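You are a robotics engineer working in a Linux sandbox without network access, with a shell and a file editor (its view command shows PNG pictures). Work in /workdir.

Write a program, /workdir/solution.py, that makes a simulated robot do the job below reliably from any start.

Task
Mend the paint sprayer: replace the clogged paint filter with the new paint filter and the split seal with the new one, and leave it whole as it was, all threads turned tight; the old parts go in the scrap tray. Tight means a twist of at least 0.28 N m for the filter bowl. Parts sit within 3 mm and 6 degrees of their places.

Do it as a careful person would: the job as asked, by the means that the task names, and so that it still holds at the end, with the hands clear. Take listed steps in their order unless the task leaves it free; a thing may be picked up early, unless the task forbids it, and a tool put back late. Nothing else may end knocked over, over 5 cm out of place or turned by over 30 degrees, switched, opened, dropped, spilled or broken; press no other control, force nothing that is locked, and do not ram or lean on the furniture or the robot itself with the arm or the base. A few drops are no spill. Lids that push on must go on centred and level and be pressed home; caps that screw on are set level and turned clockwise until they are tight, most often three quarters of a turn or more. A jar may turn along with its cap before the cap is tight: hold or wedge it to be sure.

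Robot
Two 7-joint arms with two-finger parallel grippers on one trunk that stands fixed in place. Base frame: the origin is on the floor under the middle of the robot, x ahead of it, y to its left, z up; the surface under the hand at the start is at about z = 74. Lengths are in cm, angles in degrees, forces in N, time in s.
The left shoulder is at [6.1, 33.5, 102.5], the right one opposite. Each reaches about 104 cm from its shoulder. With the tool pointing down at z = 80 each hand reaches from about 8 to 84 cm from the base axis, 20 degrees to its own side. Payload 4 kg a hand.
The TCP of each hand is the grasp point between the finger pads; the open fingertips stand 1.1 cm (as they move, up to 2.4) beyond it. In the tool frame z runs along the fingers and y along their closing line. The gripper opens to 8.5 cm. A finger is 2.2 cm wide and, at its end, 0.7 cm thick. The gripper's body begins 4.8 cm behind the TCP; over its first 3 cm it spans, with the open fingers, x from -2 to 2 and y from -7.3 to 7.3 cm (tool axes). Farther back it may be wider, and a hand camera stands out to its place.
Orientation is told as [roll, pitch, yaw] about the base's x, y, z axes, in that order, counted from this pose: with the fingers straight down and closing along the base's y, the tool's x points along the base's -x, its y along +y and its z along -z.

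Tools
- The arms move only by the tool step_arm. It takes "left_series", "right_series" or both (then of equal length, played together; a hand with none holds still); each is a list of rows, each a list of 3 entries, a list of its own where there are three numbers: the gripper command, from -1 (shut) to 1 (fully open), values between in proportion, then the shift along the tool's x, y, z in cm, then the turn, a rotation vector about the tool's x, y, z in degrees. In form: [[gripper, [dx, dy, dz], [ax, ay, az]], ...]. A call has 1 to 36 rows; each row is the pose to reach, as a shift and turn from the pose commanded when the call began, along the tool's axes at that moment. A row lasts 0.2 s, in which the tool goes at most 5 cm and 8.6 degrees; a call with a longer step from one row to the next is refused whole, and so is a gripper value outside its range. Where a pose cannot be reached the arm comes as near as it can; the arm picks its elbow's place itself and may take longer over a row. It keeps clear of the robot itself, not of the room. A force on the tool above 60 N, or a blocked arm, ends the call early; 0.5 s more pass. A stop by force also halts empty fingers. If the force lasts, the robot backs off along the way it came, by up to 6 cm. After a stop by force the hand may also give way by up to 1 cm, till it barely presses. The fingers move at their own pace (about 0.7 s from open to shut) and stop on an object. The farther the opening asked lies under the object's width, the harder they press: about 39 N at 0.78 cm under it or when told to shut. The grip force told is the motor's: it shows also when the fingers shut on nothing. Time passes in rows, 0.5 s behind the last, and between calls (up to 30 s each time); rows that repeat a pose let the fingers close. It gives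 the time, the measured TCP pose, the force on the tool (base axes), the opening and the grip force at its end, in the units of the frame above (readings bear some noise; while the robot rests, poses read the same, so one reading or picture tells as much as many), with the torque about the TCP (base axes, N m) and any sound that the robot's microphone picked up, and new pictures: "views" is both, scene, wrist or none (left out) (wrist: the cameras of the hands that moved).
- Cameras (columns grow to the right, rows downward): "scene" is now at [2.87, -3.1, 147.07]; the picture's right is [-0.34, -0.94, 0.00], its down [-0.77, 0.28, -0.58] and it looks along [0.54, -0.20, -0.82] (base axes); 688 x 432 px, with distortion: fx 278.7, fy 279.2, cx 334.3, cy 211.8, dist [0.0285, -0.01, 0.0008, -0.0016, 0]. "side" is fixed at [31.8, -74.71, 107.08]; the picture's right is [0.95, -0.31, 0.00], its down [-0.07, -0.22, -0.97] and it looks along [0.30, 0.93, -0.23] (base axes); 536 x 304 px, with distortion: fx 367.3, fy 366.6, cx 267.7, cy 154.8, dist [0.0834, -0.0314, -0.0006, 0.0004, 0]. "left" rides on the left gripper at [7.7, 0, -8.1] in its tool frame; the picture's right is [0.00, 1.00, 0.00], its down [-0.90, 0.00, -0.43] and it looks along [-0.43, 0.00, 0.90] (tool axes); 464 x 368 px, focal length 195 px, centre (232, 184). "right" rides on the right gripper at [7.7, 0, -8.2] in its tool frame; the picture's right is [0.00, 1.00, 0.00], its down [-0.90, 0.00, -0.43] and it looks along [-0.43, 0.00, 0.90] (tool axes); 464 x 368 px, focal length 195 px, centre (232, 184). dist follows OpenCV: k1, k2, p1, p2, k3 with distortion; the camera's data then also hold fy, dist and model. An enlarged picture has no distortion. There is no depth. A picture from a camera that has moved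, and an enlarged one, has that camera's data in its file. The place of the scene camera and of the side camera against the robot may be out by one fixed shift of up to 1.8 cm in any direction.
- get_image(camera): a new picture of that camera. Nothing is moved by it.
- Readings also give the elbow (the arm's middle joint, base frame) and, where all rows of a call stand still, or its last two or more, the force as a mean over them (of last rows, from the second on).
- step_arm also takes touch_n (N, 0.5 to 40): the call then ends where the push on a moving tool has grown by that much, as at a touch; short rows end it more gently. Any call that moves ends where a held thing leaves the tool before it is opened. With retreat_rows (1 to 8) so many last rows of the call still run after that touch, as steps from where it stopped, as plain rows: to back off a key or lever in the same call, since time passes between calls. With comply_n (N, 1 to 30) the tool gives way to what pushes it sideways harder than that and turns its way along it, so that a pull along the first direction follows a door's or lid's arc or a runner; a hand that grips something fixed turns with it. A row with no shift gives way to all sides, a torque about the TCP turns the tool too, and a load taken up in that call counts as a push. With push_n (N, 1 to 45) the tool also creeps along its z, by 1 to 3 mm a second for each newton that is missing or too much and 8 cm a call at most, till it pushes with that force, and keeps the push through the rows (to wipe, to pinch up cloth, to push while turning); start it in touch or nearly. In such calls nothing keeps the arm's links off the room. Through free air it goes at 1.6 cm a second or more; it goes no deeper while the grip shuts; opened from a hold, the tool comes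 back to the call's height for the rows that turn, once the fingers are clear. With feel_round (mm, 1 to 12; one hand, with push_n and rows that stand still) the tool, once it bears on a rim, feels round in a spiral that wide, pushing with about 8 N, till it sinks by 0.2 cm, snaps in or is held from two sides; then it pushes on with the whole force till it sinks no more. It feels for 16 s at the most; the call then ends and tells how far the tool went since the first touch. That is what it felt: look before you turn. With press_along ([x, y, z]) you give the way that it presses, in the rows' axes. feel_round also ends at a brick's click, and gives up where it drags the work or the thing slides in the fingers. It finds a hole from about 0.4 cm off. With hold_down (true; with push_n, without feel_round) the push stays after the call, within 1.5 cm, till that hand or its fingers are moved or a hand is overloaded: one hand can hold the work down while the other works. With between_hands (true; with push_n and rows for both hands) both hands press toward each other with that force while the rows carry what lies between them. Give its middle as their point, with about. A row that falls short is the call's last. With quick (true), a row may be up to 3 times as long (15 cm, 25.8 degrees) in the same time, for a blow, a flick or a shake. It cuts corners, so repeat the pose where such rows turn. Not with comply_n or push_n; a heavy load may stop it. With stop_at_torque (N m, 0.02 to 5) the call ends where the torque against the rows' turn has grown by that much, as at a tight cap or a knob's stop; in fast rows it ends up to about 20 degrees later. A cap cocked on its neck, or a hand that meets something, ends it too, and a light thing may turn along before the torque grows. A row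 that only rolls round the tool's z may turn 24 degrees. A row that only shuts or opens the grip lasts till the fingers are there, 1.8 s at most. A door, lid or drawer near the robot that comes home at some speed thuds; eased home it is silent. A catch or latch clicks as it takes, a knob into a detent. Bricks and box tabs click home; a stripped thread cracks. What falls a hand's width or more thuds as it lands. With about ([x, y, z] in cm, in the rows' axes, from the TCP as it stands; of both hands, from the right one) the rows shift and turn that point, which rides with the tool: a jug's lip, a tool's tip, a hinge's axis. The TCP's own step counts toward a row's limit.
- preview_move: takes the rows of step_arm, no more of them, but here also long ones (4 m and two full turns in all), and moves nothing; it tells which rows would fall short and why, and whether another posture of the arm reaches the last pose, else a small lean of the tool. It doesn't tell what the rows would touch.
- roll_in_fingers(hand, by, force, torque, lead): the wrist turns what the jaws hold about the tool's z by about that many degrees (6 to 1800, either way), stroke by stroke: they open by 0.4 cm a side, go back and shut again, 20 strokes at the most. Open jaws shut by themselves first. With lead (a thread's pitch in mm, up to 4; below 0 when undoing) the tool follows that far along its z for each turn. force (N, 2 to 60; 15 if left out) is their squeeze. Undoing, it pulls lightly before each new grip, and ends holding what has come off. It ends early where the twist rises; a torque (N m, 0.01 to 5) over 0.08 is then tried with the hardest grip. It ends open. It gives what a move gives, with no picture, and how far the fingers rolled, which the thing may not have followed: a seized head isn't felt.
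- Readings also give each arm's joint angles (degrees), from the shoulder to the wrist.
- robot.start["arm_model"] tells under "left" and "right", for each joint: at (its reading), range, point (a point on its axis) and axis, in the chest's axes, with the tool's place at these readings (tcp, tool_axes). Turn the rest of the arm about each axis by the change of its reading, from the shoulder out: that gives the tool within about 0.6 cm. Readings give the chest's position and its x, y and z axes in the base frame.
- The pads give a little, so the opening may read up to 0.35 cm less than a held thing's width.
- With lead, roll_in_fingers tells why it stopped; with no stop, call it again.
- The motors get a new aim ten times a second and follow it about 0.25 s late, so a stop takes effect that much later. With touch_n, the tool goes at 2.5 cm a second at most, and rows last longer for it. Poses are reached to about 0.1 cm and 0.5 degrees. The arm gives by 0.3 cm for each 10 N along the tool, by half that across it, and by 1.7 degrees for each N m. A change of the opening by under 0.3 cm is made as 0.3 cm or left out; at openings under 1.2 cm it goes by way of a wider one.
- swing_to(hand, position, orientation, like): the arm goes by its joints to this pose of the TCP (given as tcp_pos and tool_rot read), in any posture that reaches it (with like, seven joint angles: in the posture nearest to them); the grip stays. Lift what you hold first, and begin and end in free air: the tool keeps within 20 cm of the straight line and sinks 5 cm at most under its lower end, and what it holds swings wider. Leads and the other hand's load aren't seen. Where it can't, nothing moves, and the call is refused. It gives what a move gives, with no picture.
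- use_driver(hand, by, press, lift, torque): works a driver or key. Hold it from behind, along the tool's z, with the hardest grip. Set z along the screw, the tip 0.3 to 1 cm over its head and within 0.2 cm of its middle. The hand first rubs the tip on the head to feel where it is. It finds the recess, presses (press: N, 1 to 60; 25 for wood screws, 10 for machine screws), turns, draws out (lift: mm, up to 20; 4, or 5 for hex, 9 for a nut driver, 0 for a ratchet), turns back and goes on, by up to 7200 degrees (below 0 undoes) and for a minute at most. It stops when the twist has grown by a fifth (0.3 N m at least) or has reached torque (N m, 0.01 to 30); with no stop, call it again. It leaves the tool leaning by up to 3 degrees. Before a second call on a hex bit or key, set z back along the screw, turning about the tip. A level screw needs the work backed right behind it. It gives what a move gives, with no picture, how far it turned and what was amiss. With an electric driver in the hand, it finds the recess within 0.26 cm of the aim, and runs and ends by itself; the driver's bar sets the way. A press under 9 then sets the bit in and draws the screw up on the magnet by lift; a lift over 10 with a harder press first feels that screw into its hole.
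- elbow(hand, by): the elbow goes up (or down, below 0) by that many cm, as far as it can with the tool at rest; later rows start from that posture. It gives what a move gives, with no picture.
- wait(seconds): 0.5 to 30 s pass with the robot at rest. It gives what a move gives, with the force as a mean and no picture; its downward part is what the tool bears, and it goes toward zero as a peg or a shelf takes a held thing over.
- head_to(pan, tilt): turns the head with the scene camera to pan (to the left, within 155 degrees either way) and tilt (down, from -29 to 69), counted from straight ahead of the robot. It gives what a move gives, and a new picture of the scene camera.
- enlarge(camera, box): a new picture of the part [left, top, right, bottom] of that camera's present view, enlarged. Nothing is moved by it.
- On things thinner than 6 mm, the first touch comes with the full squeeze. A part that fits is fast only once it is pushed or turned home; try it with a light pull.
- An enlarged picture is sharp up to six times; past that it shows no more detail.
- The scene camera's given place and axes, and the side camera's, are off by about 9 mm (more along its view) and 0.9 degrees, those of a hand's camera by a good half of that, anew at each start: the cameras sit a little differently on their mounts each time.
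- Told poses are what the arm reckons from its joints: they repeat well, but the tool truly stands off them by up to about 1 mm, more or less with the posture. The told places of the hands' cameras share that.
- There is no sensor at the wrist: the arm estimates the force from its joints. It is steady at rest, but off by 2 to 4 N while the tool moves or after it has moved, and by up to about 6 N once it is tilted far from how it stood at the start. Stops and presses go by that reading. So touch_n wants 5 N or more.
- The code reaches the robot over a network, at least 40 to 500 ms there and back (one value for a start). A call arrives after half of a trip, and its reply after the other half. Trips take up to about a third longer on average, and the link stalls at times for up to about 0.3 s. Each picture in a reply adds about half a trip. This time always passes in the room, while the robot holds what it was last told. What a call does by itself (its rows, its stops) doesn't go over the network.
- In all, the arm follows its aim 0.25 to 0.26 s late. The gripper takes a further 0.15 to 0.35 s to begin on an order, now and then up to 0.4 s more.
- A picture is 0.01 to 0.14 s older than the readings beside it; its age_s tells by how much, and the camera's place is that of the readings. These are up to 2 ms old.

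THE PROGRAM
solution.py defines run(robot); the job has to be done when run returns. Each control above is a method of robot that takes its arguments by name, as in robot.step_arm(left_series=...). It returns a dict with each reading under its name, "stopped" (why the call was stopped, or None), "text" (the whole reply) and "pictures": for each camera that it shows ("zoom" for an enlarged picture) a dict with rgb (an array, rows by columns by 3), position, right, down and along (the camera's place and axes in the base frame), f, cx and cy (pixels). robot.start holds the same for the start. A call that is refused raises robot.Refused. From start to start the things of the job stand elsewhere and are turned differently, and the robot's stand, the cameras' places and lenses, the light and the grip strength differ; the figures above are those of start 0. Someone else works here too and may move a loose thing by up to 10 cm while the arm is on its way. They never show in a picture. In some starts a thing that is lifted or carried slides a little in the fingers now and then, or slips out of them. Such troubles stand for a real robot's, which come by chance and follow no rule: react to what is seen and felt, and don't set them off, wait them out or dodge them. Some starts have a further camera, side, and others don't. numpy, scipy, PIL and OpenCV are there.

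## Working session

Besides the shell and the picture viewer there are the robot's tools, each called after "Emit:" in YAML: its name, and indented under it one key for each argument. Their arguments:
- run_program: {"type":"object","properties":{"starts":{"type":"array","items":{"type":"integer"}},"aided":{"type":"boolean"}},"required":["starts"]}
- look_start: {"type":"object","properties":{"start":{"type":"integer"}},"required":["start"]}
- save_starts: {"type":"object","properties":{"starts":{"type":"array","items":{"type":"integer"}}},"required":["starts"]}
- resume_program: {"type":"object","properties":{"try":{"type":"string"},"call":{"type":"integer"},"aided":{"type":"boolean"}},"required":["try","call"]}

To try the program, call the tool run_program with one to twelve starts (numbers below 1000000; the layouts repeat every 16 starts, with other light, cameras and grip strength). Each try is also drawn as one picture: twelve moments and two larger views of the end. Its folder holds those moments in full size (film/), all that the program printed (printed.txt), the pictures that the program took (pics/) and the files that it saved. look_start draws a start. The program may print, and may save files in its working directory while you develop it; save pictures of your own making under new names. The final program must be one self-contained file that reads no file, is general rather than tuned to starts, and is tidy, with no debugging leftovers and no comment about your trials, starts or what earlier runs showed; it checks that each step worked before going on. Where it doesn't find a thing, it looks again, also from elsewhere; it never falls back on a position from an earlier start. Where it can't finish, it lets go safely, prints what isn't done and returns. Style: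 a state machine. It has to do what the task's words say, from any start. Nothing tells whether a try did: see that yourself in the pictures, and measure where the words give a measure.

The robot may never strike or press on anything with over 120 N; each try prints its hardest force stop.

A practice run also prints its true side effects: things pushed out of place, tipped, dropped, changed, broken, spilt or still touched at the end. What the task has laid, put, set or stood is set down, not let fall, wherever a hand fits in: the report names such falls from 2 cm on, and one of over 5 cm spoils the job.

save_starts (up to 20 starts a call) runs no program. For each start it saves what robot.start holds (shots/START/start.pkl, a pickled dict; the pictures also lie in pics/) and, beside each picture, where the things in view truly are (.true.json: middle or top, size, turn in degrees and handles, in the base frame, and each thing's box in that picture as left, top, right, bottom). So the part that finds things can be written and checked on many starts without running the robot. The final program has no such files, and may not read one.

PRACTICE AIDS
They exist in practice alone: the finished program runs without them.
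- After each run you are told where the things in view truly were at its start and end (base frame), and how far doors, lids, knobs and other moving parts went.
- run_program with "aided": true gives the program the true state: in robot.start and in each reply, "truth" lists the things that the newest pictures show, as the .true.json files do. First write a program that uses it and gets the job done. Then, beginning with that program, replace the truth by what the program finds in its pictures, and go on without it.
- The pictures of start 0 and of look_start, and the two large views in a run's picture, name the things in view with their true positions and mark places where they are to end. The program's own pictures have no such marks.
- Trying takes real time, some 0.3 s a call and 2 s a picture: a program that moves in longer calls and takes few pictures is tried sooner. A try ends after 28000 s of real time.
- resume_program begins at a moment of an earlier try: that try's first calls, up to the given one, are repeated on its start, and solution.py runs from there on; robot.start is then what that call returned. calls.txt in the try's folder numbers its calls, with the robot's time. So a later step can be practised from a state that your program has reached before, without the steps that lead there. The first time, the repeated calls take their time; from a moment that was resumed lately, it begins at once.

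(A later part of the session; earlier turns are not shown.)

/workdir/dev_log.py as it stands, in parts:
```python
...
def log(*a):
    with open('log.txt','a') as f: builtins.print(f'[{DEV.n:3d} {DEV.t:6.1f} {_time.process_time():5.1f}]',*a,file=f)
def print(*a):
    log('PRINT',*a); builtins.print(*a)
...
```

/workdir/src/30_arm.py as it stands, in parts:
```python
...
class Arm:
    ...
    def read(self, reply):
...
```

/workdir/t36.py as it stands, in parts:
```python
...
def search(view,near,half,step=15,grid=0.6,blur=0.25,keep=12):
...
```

View /workdir/runs/073_start724/film.png

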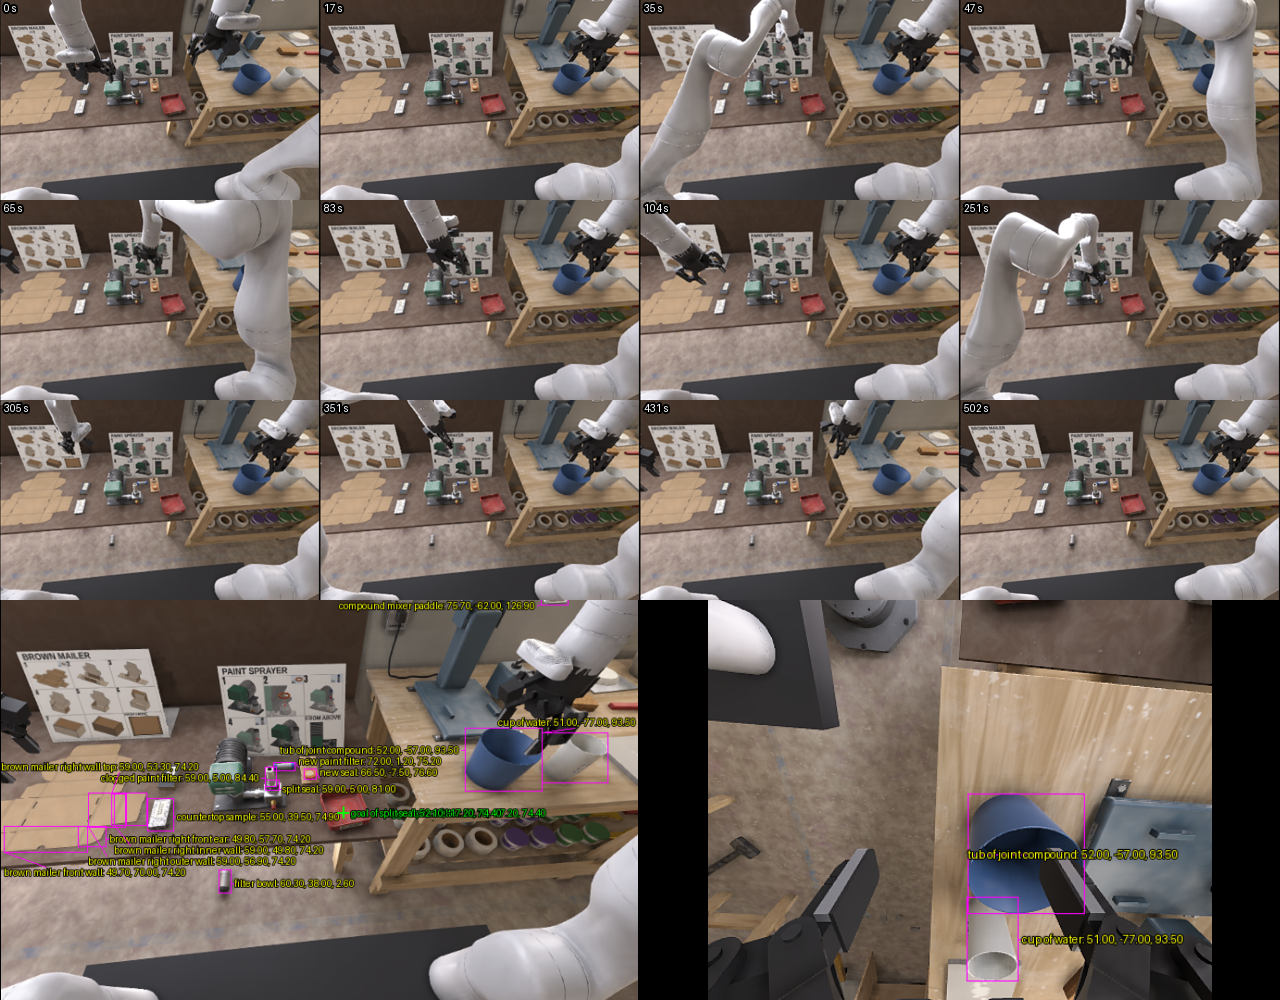

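```bash
cd /workdir && cat final.py && python final.py && wc -l solution.py && cp solution.py final_074.py && cp -r src src_bak_074 && grep -n -E "log\(|_snap|_tr\(|open\(|truth|dev|DEV|TODO|start [0-9]" solution.py | head; cat src/20_vision.py src/52_find2.py
```

```text
import glob,re,ast,collections
s='\n\n'.join(open(f).read().strip('\n')+'\n' for f in sorted(glob.glob('/workdir/src/*.py')))
s=''.join(l for l in s.splitlines(True) if not re.match(r'\s*(if [^:]*: )?log\(',l))
a='''    def run(self, state="survey"):
        while'''
assert a in s
s=s.replace(a,'''    def run(self):
        state = "survey"
        while''')
assert 'log(' not in s.replace('np.log(','') and '_snap' not in s and '_tr(' not in s and 'truth' not in s
t=ast.parse(s)
words=collections.Counter(re.findall(r'\w+',s))
for n in ast.walk(t):
    names=[]
    if isinstance(n,(ast.FunctionDef,ast.ClassDef)): names=[n.name]+([x.arg for x in n.args.args] if isinstance(n,ast.FunctionDef) else [])
    if isinstance(n,ast.Name) and isinstance(n.ctx,ast.Store): names=[n.id]
    if isinstance(n,ast.Attribute) and isinstance(n.ctx,ast.Store): names=[n.attr]
    for k in names:
        if words[k]<2: print('unused',k)
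    if isinstance(n,ast.FunctionDef):
        loads={x.id for x in ast.walk(n) if isinstance(x,ast.Name) and isinstance(x.ctx,ast.Load)}
        for x in ast.walk(n):
            k=x.id if isinstance(x,ast.Name) and isinstance(x.ctx,ast.Store) else x.arg if isinstance(x,ast.arg) else None
            if k and k not in loads and k not in('_','self'): print('unused local',n.name,k)
for i,l in enumerate(s.splitlines(),1):
    if len(l)>120: print('long',i,len(l),l.strip()[:70])
open('/workdir/solution.py','w').write(s); print(len(s.splitlines()),'lines')
2306 lines
2306 solution.py
359:                "pale": lambda: np.log(rgb.min(2) + 20),
360:                "dark": lambda: -np.log(rgb.max(2) + 20),
361:                "colour": lambda: np.log(rgb + 20),
1127:            best = int(np.argmin(np.log(doubt) + 0.03 * np.array([cost for cost, _ in options])))
# ---------------------------------------------------------------- pictures

class View:
    """A picture and its camera; mount is the camera's measured offset from its told pose."""

    def __init__(self, picture, mount=None):
        self.rgb = picture["rgb"]
        self.blockers = []
        self.told = Pose(picture["position"], Rotation.from_matrix(
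            np.column_stack([picture["right"], picture["down"], picture["along"]])).as_matrix())
        self.focal = np.array([picture["f"], picture.get("fy", picture["f"])], float)
        self.centre = np.array([picture["cx"], picture["cy"]], float) - 0.5
        self.dist = picture.get("dist")
        self.layers = {}
        self.remount(np.zeros(6) if mount is None else mount)

    def remount(self, mount):
        self.pose = Pose(self.told.to_world(mount[:3]), self.told.R @ turn(mount[3:]))

    def project(self, points):
        local = self.pose.to_local(points)
        xy = local[..., :2] / np.maximum(local[..., 2:], 0.5)
        if self.dist is not None:
            k1, k2, p1, p2, k3 = self.dist
            x, y = xy[..., 0], xy[..., 1]
            r2 = np.minimum(x * x + y * y, 3.0)
            gain = 1 + r2 * (k1 + r2 * (k2 + r2 * k3))
            xy = np.stack([x * gain + 2 * p1 * x * y + p2 * (r2 + 2 * x * x),
                           y * gain + 2 * p2 * x * y + p1 * (r2 + 2 * y * y)], -1)
        return xy * self.focal + self.centre

    def ray(self, pixels):
        xy = (np.asarray(pixels, float) - self.centre) / self.focal
        if self.dist is not None:
            xy = cv2.undistortPoints(xy.reshape(-1, 1, 2), np.eye(3),
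                                     np.asarray(self.dist, float)).reshape(xy.shape)
        return unit(np.concatenate([xy, np.ones_like(xy[..., :1])], -1)) @ self.pose.R.T

    def on_level(self, pixels, z):
        ray = self.ray(pixels)
        return self.pose.p + ray * (z - self.pose.p[2]) / np.minimum(ray[..., 2:], -0.02)

    def inside(self, pixels, border=1.0):
        height, width = self.rgb.shape[:2]
        return ((pixels >= border) & (pixels <= np.array([width, height]) - 1 - border)).all(-1)

    def scale_at(self, point):
        """Pixels to a centimetre."""
        return self.focal[0] / max(self.pose.to_local(point)[2], 1.0)

    def sees(self, points):
        return self.inside(self.project(points)) & in_sight(self.pose.p, points, self.blockers)

    def patches(self, hue, cooling=0.0):
        """The patches of a hue; cooling takes that much of a warm cast out of the picture first."""
        low, high, saturation, brightness = HUES[hue]
        rgb = cv2.GaussianBlur(self.rgb * np.float32([1 - cooling, 1, 1 + cooling]), (0, 0), 1.0)
        h, s, v = cv2.split(cv2.cvtColor(rgb, cv2.COLOR_RGB2HSV))
        return blobs(((h - low) % 360 <= high - low) & (s >= saturation) & (v >= brightness))

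    def slopes(self, blur):
        """How the blurred colour changes to the right and downward."""
        if blur not in self.layers:
            smooth = cv2.GaussianBlur(self.layer("colour"), (0, 0), blur)
            self.layers[blur] = [cv2.Sobel(smooth, cv2.CV_32F, dx, 1 - dx) * (blur + 1) / 8 for dx in (1, 0)]
        return self.layers[blur]

    def layer(self, name):
        """How much each pixel has of a hue or a shade, or its logarithmic colour."""
        if name not in self.layers:
            rgb = cv2.GaussianBlur(self.rgb.astype(np.float32), (0, 0), 0.8)
            r, g, b = cv2.split(rgb)
            total = r + g + b + 30
            self.layers[name] = {
                "orange": lambda: (r - b) / total,
                "red": lambda: (r - np.maximum(g, b)) / total,
                "green": lambda: (g - r) / total,
                "blue": lambda: (b - r) / total,
                "pale": lambda: np.log(rgb.min(2) + 20),
                "dark": lambda: -np.log(rgb.max(2) + 20),
                "colour": lambda: np.log(rgb + 20),
            }[name]()
        return self.layers[name]


def sample(image, pixels):
    pixels = np.asarray(pixels, np.float32)
    flat = pixels.reshape(len(pixels), -1, 2)
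    values = cv2.remap(image, flat[..., 0], flat[..., 1], cv2.INTER_LINEAR, borderMode=cv2.BORDER_REPLICATE)
    return values.reshape(pixels.shape[:-1] + image.shape[2:])


def circle_edge(centre, axis, radius, count=72):
    """An edge is (points, tangents, directions out of the thing, which points show)."""
    points, out = rim(centre, axis, radius, count)
    return points, np.cross(axis, out), out, np.ones(count, bool)


def cylinder_edge(eye, centre, axis, radius, length, count=72, side_count=6):
    """The outline of a cylinder as the eye sees it."""
    parts = []
    for end in (1, -1):
        points, tangents, out, _ = circle_edge(centre + end * axis * length / 2, axis, radius, count)
        sight = unit(eye - points)
        face, wall = end * sight @ axis, np.sum(sight * out, 1)
        parts.append((points, tangents, out + end * axis, (face * wall < 0) & (np.abs(wall) > 0.03)))
    return join_edges(parts + [side_edges(eye, centre, axis, radius, length, side_count)])


def side_edges(eye, centre, axis, radius, length, count):
    """The two straight lines of that outline."""
    across = (eye - centre) - axis * np.dot(eye - centre, axis)
    near = min(radius / max(np.linalg.norm(across), 1e-6), 1.0)
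    steps, parts = np.linspace(-0.4, 0.4, count)[:, None] * length * axis, []
    for side in (1, -1):
        out = near * unit(across) + side * np.sqrt(1 - near ** 2) * np.cross(axis, unit(across))
        parts.append((centre + radius * out + steps, np.tile(axis, (count, 1)),
                      np.tile(out, (count, 1)), np.full(count, near < 0.8)))
    return join_edges(parts)


def box_edge(eye, box, rounding=0.1):
    """The outline of a box with rounded edges as the eye sees it."""
    eye, core, parts = box.pose.to_local(eye), box.half - rounding, []
    for k, pair in itertools.product(range(3), itertools.product((1, -1), repeat=2)):
        along, signs = np.eye(3)[k], np.insert(pair, k, 0)
        across = eye * (1 - along) - core * signs
        near = min(rounding / np.linalg.norm(across), 1.0)
        aside = np.cross(along, unit(across))
        out = near * unit(across) + np.sqrt(1 - near ** 2) * aside * np.sign(aside @ signs)
        count = int(3 * core[k])
        points = core * signs + rounding * out + np.linspace(-0.8, 0.8, count)[:, None] * core[k] * along
        parts.append((box.pose.to_world(points), np.tile(box.pose.R[:, k], (count, 1)),
                      np.tile(box.pose.R @ out, (count, 1)), np.full(count, (out * signs).min() > -0.02)))
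    return join_edges(parts)


def join_edges(parts):
    return tuple(np.concatenate(column) for column in zip(*parts))


def edge_in_view(view, edge):
    """Pixels of an edge, their outward normals, and which of them can be seen."""
    points, tangents, out, shown = edge
    pixels = view.project(points)
    along = unit(view.project(points + 0.01 * tangents) - pixels)
    normals = np.column_stack([along[:, 1], -along[:, 0]])
    flip = np.sum(normals * (view.project(points + 0.01 * out) - pixels), 1) < 0
    normals[flip] *= -1
    return pixels, normals, shown & view.inside(pixels, 3)


def nearest_steps(view, layer, pixels, normals, reach):
    """Along each normal, the offset to the best step in the layer, and that step's height.

    In a layer of one hue or shade only steps that fall outward count."""
    reach = int(np.ceil(reach)) + 2
    offsets = np.arange(-reach - 1, reach + 2)
    along = np.column_stack([-normals[:, 1], normals[:, 0]])
    line = pixels[:, None] + offsets[None, :, None] * normals[:, None]
    profile = sum(sample(view.layer(layer), line + k * along[:, None]) for k in (-2, -1, 0, 1, 2)) / 5
    slope = profile[:, :-2] - profile[:, 2:]
    slope = np.linalg.norm(slope, axis=2) / np.sqrt(3) if slope.ndim == 3 else np.maximum(slope, 0)
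    offsets = offsets[1:-1]
    peak = (slope[:, 1:-1] >= slope[:, :-2]) & (slope[:, 1:-1] > slope[:, 2:])
    merit = np.sqrt(slope[:, 1:-1]) * peak * np.exp(-0.7 * (offsets[1:-1] / reach) ** 2)
    rows, best = np.arange(len(pixels)), merit.argmax(1) + 1
    before, top, after = slope[rows, best - 1], slope[rows, best], slope[rows, best + 1]
    fine = 0.5 * (before - after) / np.minimum(before - 2 * top + after, -1e-9)
    return offsets[best] + np.clip(fine, -1, 1), top * (merit.max(1) > 0)


def trace_edge(view, layer, edge, reach_cm):
    """The picture's steps near an edge: (indices, pixels, normals, number of points in sight)."""
    pixels, normals, shown = edge_in_view(view, edge)
    index = np.flatnonzero(shown)
    index = index[view.sees(edge[0][index])]
    if len(index) == 0:
        return index, pixels[index], normals[index], 0
    reach = max(reach_cm * view.scale_at(edge[0].mean(0)), 1.5)
    offset, height = nearest_steps(view, layer, pixels[index], normals[index], reach)
    keep = height > max(LEAST_STEP[layer], 0.2 * np.percentile(height, 75))
    found = pixels[index] + offset[:, None] * normals[index]
    return index[keep], found[keep], normals[index][keep], len(index)


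def fit_edges(views, layer, model, guess, spread, reaches=(0.4, 0.2, 0.1, 0.05)):
    """Moves the numbers of model(numbers, view) -> edge till it lies on the pictures' steps.

    spread is how far each number may stray from its guess. Gives the numbers, and for each
    view the share of the edge that the picture bears out."""
    guess, spread = np.asarray(guess, float), np.asarray(spread, float)
    numbers = guess.copy()

    def misses(x, traces):
        edges = [model(x, view) for view in views]
        return [np.sum((view.project(edge[0][index]) - found) * normals, 1)
                for view, edge, (index, found, normals, _) in zip(views, edges, traces)]

    for reach in reaches:
        traces = [trace_edge(view, layer, model(numbers, view), reach) for view in views]
        slack = [max(0.7, 0.25 * reach * view.scale_at(model(numbers, view)[0].mean(0))) for view in views]
        for _ in range(4):
            miss = misses(numbers, traces)
            weight = np.concatenate([1 / (1 + (m / s) ** 2) / s ** 2 for m, s in zip(miss, slack)]) / 4
            miss = np.concatenate(miss)
            slopes = np.column_stack([(np.concatenate(misses(numbers + step, traces)) - miss) / 1e-4
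                                      for step in 1e-4 * np.eye(len(numbers))])
            numbers = numbers - np.linalg.solve(
                slopes.T @ (slopes * weight[:, None]) + np.diag(spread ** -2),
                slopes.T @ (miss * weight) + (numbers - guess) / spread ** 2)
    shares = [np.sum(np.abs(m) < 2.2 * s) / max(trace[3], 20)
              for m, s, trace in zip(misses(numbers, traces), slack, traces)]
    return numbers, np.array(shares)


def match_edge(view, edge, shifts, blur_cm):
    """How well the picture's steps follow the edge when it is moved by each of the shifts."""
    points, tangents, out, shown = edge
    if not shown.any():
        return np.zeros(len(shifts))
    _, normals, _ = edge_in_view(view, (points + shifts.mean(0), tangents, out, shown))
    points, normals = points[shown], normals[shown]
    blur = max(blur_cm * view.scale_at(points[0] + shifts.mean(0)), 0.5)
    slopes = view.slopes(round(blur, 1))
    scores = []
    for chunk in np.array_split(shifts, len(shifts) // 2000 + 1):
        pixels = view.project(chunk[:, None] + points)
        gx, gy = (sample(slope, pixels) for slope in slopes)
        nx, ny = normals[:, :1], normals[:, 1:]
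        across, along = np.linalg.norm(gx * nx + gy * ny, axis=2), np.linalg.norm(gx * ny - gy * nx, axis=2)
        step = np.maximum(across - along, 0) * view.inside(pixels)
        scores.append(np.mean(step / (step + 0.1), axis=1))
    return np.concatenate(scores)


def level_grid(half, step):
    ticks = np.arange(-half, half + step / 2, step)
    return np.array([(x, y, 0.0) for x in ticks for y in ticks])


def blobs(mask, least=6):
    """The pixels of each patch of the mask, the largest first."""
    count, labels, stats, _ = cv2.connectedComponentsWithStats(mask.astype(np.uint8))
    order = sorted(range(1, count), key=lambda i: -stats[i, cv2.CC_STAT_AREA])[:25]
    return [np.argwhere(labels == i)[:, ::-1].astype(float) for i in order if stats[i, cv2.CC_STAT_AREA] >= least]


def footprint(view, pixels, z):
    """The rectangle that pixels cover on a level: middle, long side, short side, heading of the long side."""
    hull = cv2.convexHull(pixels.astype(np.float32))[:, 0]
    (x, y), (a, b), heading = cv2.minAreaRect(view.on_level(hull, z)[:, :2].astype(np.float32))
    return np.array([x, y, z]), max(a, b), min(a, b), heading + (90 if b > a else 0)

# ---------------------------------------------------------------- the cameras and the fixtures

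def solve_mount(views, marks, centre):
    """The camera's mount and the ring's middle, from the pixels at which the views show it."""
    def misses(x):
        for view in views:
            view.remount(x[:6])
        off = [(view.project(x[6:]) - mark) / view.scale_at(x[6:]) / 0.05 for view, mark in zip(views, marks)]
        return np.concatenate(off + [x[:6] / MOUNT_SPREAD, (x[6:] - centre) / [3.0, 3.0, 0.2]])

    fit = least_squares(misses, np.concatenate([np.zeros(6), centre]))
    return fit.x[:6], fit.x[6:], np.abs(misses(fit.x)[:2 * len(views)]).max() * 0.05


def refine_mount(views, mount, centre):
    """The same from the ring's whole outline."""
    def model(x, view):
        view.remount(x[:6])
        return ring_edge(view.pose.p, seal_at("new seal", x[6:]))

    numbers, _ = fit_edges(views, "orange", model, np.concatenate([mount, centre]),
                           np.concatenate([MOUNT_SPREAD, [1.0, 1.0, 0.1]]), (0.2, 0.1, 0.05))
    return numbers[:6], numbers[6:]


def spot_gearboxes(view):
    """The middles and headings of the green patches that have the gearbox's size, the best first."""
    found, chosen = [], []
    for patch in itertools.chain(*(view.patches("green", cooling) for cooling in (0.0, 0.06, 0.12, -0.06))):
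        middle, long, short, heading = footprint(view, patch, BENCH_Z + 10.5)
        filled = len(patch) / max(cv2.contourArea(cv2.convexHull(patch.astype(np.float32))), 1)
        if 7.0 < short and long < 19.0 and filled > 0.6 and np.hypot(*middle[:2]) < FARTHEST:
            found.append((abs(short - 9.5) + 6 * max(1 - filled, 0), middle, heading))
    for _, middle, heading in sorted(found, key=lambda entry: entry[0]):
        if all(flat_distance(middle, other) > 5.0 for other, _ in chosen):
            chosen.append((middle, heading))
    return chosen


def fit_level_box(view, layer, pose, corners, rounding, reaches):
    """A level box's pose fitted near a guess, and the share of its outline that the picture bears out."""
    def pose_of(x):
        return level_pose([x[0], x[1], pose.p[2]], x[2])

    def edge_of(x, _):
        return box_edge(view.pose.p, Box("", pose_of(x), *corners), rounding)

    guess = [*pose.p[:2], heading_of(pose.R[:, 0])]
    numbers, shares = fit_edges([view], layer, edge_of, guess, [3.0, 3.0, 15.0], reaches)
    return pose_of(numbers), shares[0]


def find_disc(view, near, rims, half, step=0.12):
    """The middle of some level rims (radius, depth), sought within half of near, and how well they show."""
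    edge = join_edges([circle_edge(near - UP * depth, UP, radius, 40) for radius, depth in rims])
    shifts = level_grid(half, step)
    scores = match_edge(view, edge, shifts, 0.6 * step)
    return near + shifts[scores.argmax()], scores.max()


def find_sprayer(view):
    """The pose of the sprayer, with its bowl on, from a view from above; or None."""
    corners = np.array(SPRAYER_BOXES["gearbox"])
    for middle, heading in spot_gearboxes(view)[:2]:
        found = []
        for quarter in range(4):
            R = turn(UP * (heading + 90 * quarter))
            guess = Pose(at_height(middle - R @ corners.mean(0), BENCH_Z), R)
            pose, share = fit_level_box(view, "green", guess, corners, GEARBOX_ROUNDING, (1.5, 0.7, 0.3))
            top, score = find_disc(view, pose.p + UP * (BOWL_HOME + BOWL_LENGTH), CAP_RIMS[:2], 1.2)
            found.append((score * (share > 0.4), pose, top))
        _, pose, top = max(found, key=lambda entry: entry[0])
        bowl, share = measure_bowl(view, bowl_at(top - UP * BOWL_LENGTH / 2), 0.2, 0.1, 0.01)
        log('bowl share',round(share,2),bowl.end(1))
        if share > 0.58:
            swing = heading_of(pose.to_world(corners.mean(0)) - bowl.centre) - heading_of(corners.mean(0))
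            return level_pose(at_height(bowl.centre, BENCH_Z), swing)
    return None


def find_block(view, ring):
    """The pose of the block on whose peg the ring lies, or None."""
    top = np.array([(x, y, BLOCK_BOX[1][2]) for x in np.arange(3.0, 8.6, 0.5) for y in (-2.3, -1.9, 1.9, 2.3)])
    poses = [level_pose(at_height(ring, BENCH_Z), heading) for heading in range(0, 360, 4)]
    pixels = view.project(np.array([pose.to_world(top) for pose in poses]))
    brightness = np.where(view.inside(pixels), sample(view.layer("colour")[..., 1], pixels), 0).mean(1)
    pose, share = fit_level_box(view, "colour", poses[brightness.argmax()], BLOCK_BOX, 0.05, (0.5, 0.2))
    return pose if share > 0.45 and flat_distance(pose.p, ring) < 0.8 else None


def spot_tray(view):
    """A rough pose of the red tray, or None."""
    for patch in view.patches("red")[:3]:
        middle, long, short, heading = footprint(view, patch, BENCH_Z + TRAY_HEIGHT - 0.7)
        if 8.0 < short and 11.0 < long < 20.0:
            return level_pose(at_height(middle, BENCH_Z), heading)
    return None


def find_tray(view):
    guess = spot_tray(view)
    if guess is None:
        return None
    pose, share = fit_level_box(view, "red", guess, TRAY_BOX, 0.2, (1.5, 0.7, 0.3))
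    return pose if share > 0.55 else None


def neck_edge(eye, foot, covered):
    """The rims of the neck; covered leaves out those under the seal."""
    parts = [circle_edge(foot + UP * height, UP, radius, 48) for radius, height in NECK_TOP_RIMS]
    for radius, height in () if covered else NECK_SIDE_RIMS:
        points, tangents, out, _ = circle_edge(foot + UP * height, UP, radius, 48)
        parts.append((points, tangents, out, out @ unit(at_height(eye - foot, 0)) > 0.1))
    return join_edges(parts)


def measure_neck(view, foot, covered, half=0.5):
    """The foot of the open neck, sought level within half of a guess, and how much of it shows."""
    points, tangents, out, shown = neck_edge(view.pose.p, foot, covered)
    shown = shown & view.sees(points)
    if shown.sum() < 40:
        return foot, 0.0
    shifts = level_grid(half, 0.04)
    foot = foot + shifts[match_edge(view, (points, tangents, out, shown), shifts, 0.03).argmax()]
    numbers, shares = fit_edges([view], "colour", lambda x, _: neck_edge(view.pose.p, foot + [*x, 0], covered),
                                [0, 0], [0.1, 0.1], (0.06, 0.04))
    return foot + [*numbers, 0], shares[0]


def plain_room(view, centre, half, solids):
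    """Places on the bench round centre, and how far plain bench shows round each.

    The bench's colour is taken from beside the solids that stand on it."""
    step = 0.4
    image, places, shown = level_map(view, view.layer("colour"), at_height(centre, BENCH_Z), half, step)
    shown &= view.sees(places)
    apart = np.min([solid.distance(places) for solid in solids], axis=0)
    sure = shown & (apart > 1.5) & (apart < 6.0)
    sure[sure] = in_sight(view.pose.p, places[sure], solids)
    if sure.sum() < 100:
        return places, np.zeros(shown.shape)
    light = image.mean(2)
    tint = image - light[..., None]
    grain = np.hypot(*np.gradient(cv2.GaussianBlur(light, (0, 0), 0.8)))
    plain = (shown & (np.linalg.norm(tint - np.median(tint[sure], axis=0), axis=2) < 0.1)
             & (np.abs(light - np.median(light[sure]) - 0.05) < 0.4) & (grain < 0.05))
    plain = cv2.medianBlur(np.pad(plain, 2).astype(np.uint8), 3)
    room = cv2.distanceTransform(plain, cv2.DIST_L2, 5)[2:-2, 2:-2] * step
    _, patches = cv2.connectedComponents((room > 0.7).astype(np.uint8))
    return places, room * np.isin(patches, np.flatnonzero(np.bincount(patches[sure]) > 20))
```

```bash
cd /workdir && python - <<'E'
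import glob,re,collections
G=collections.defaultdict(collections.Counter)
for f in sorted(glob.glob('runs/0[4-7]*/log.txt')):
    n=int(re.search(r'start(\d+)',f)[1]); t=open(f).read()
    if 'STATE survey' not in t: continue
    m=re.search(r'see new filter .*truth \((\[[^\]]*\])',t)
    if m: G[n%16][m[1]]+=1
for k in sorted(G): print(k,dict(G[k]))
E
grep -l "is not where it was" runs/0[5-7]*/printed.txt | tr '\n' ' '
```

```text
0 {'[60.7, -2.3, 77.6]': 10}
1 {'[65.7, 1.5, 77.6]': 8}
2 {'[75.7, -11.0, 77.6]': 10}
3 {'[75.6, -0.6, 77.6]': 9}
4 {'[72.0, 1.2, 75.2]': 8}
5 {'[51.5, 1.6, 77.6]': 6}
6 {'[80.3, -13.0, 77.6]': 8}
7 {'[56.6, 32.3, 78.4]': 9}
8 {'[75.9, -10.2, 78.8]': 10}
9 {'[77.9, -10.7, 77.6]': 7}
10 {'[75.4, 2.0, 77.6]': 5}
11 {'[70.9, 2.5, 77.6]': 9}
12 {'[66.0, 4.1, 77.6]': 6}
13 {'[71.7, -11.1, 77.6]': 8}
14 {'[67.7, -15.0, 77.6]': 6}
15 {'[72.9, -15.9, 77.6]': 5}
runs/054_start309/printed.txt runs/069_start608/printed.txt runs/069_start610/printed.txt runs/069_start611/printed.txt runs/069_start612/printed.txt runs/070_start610/printed.txt 
```

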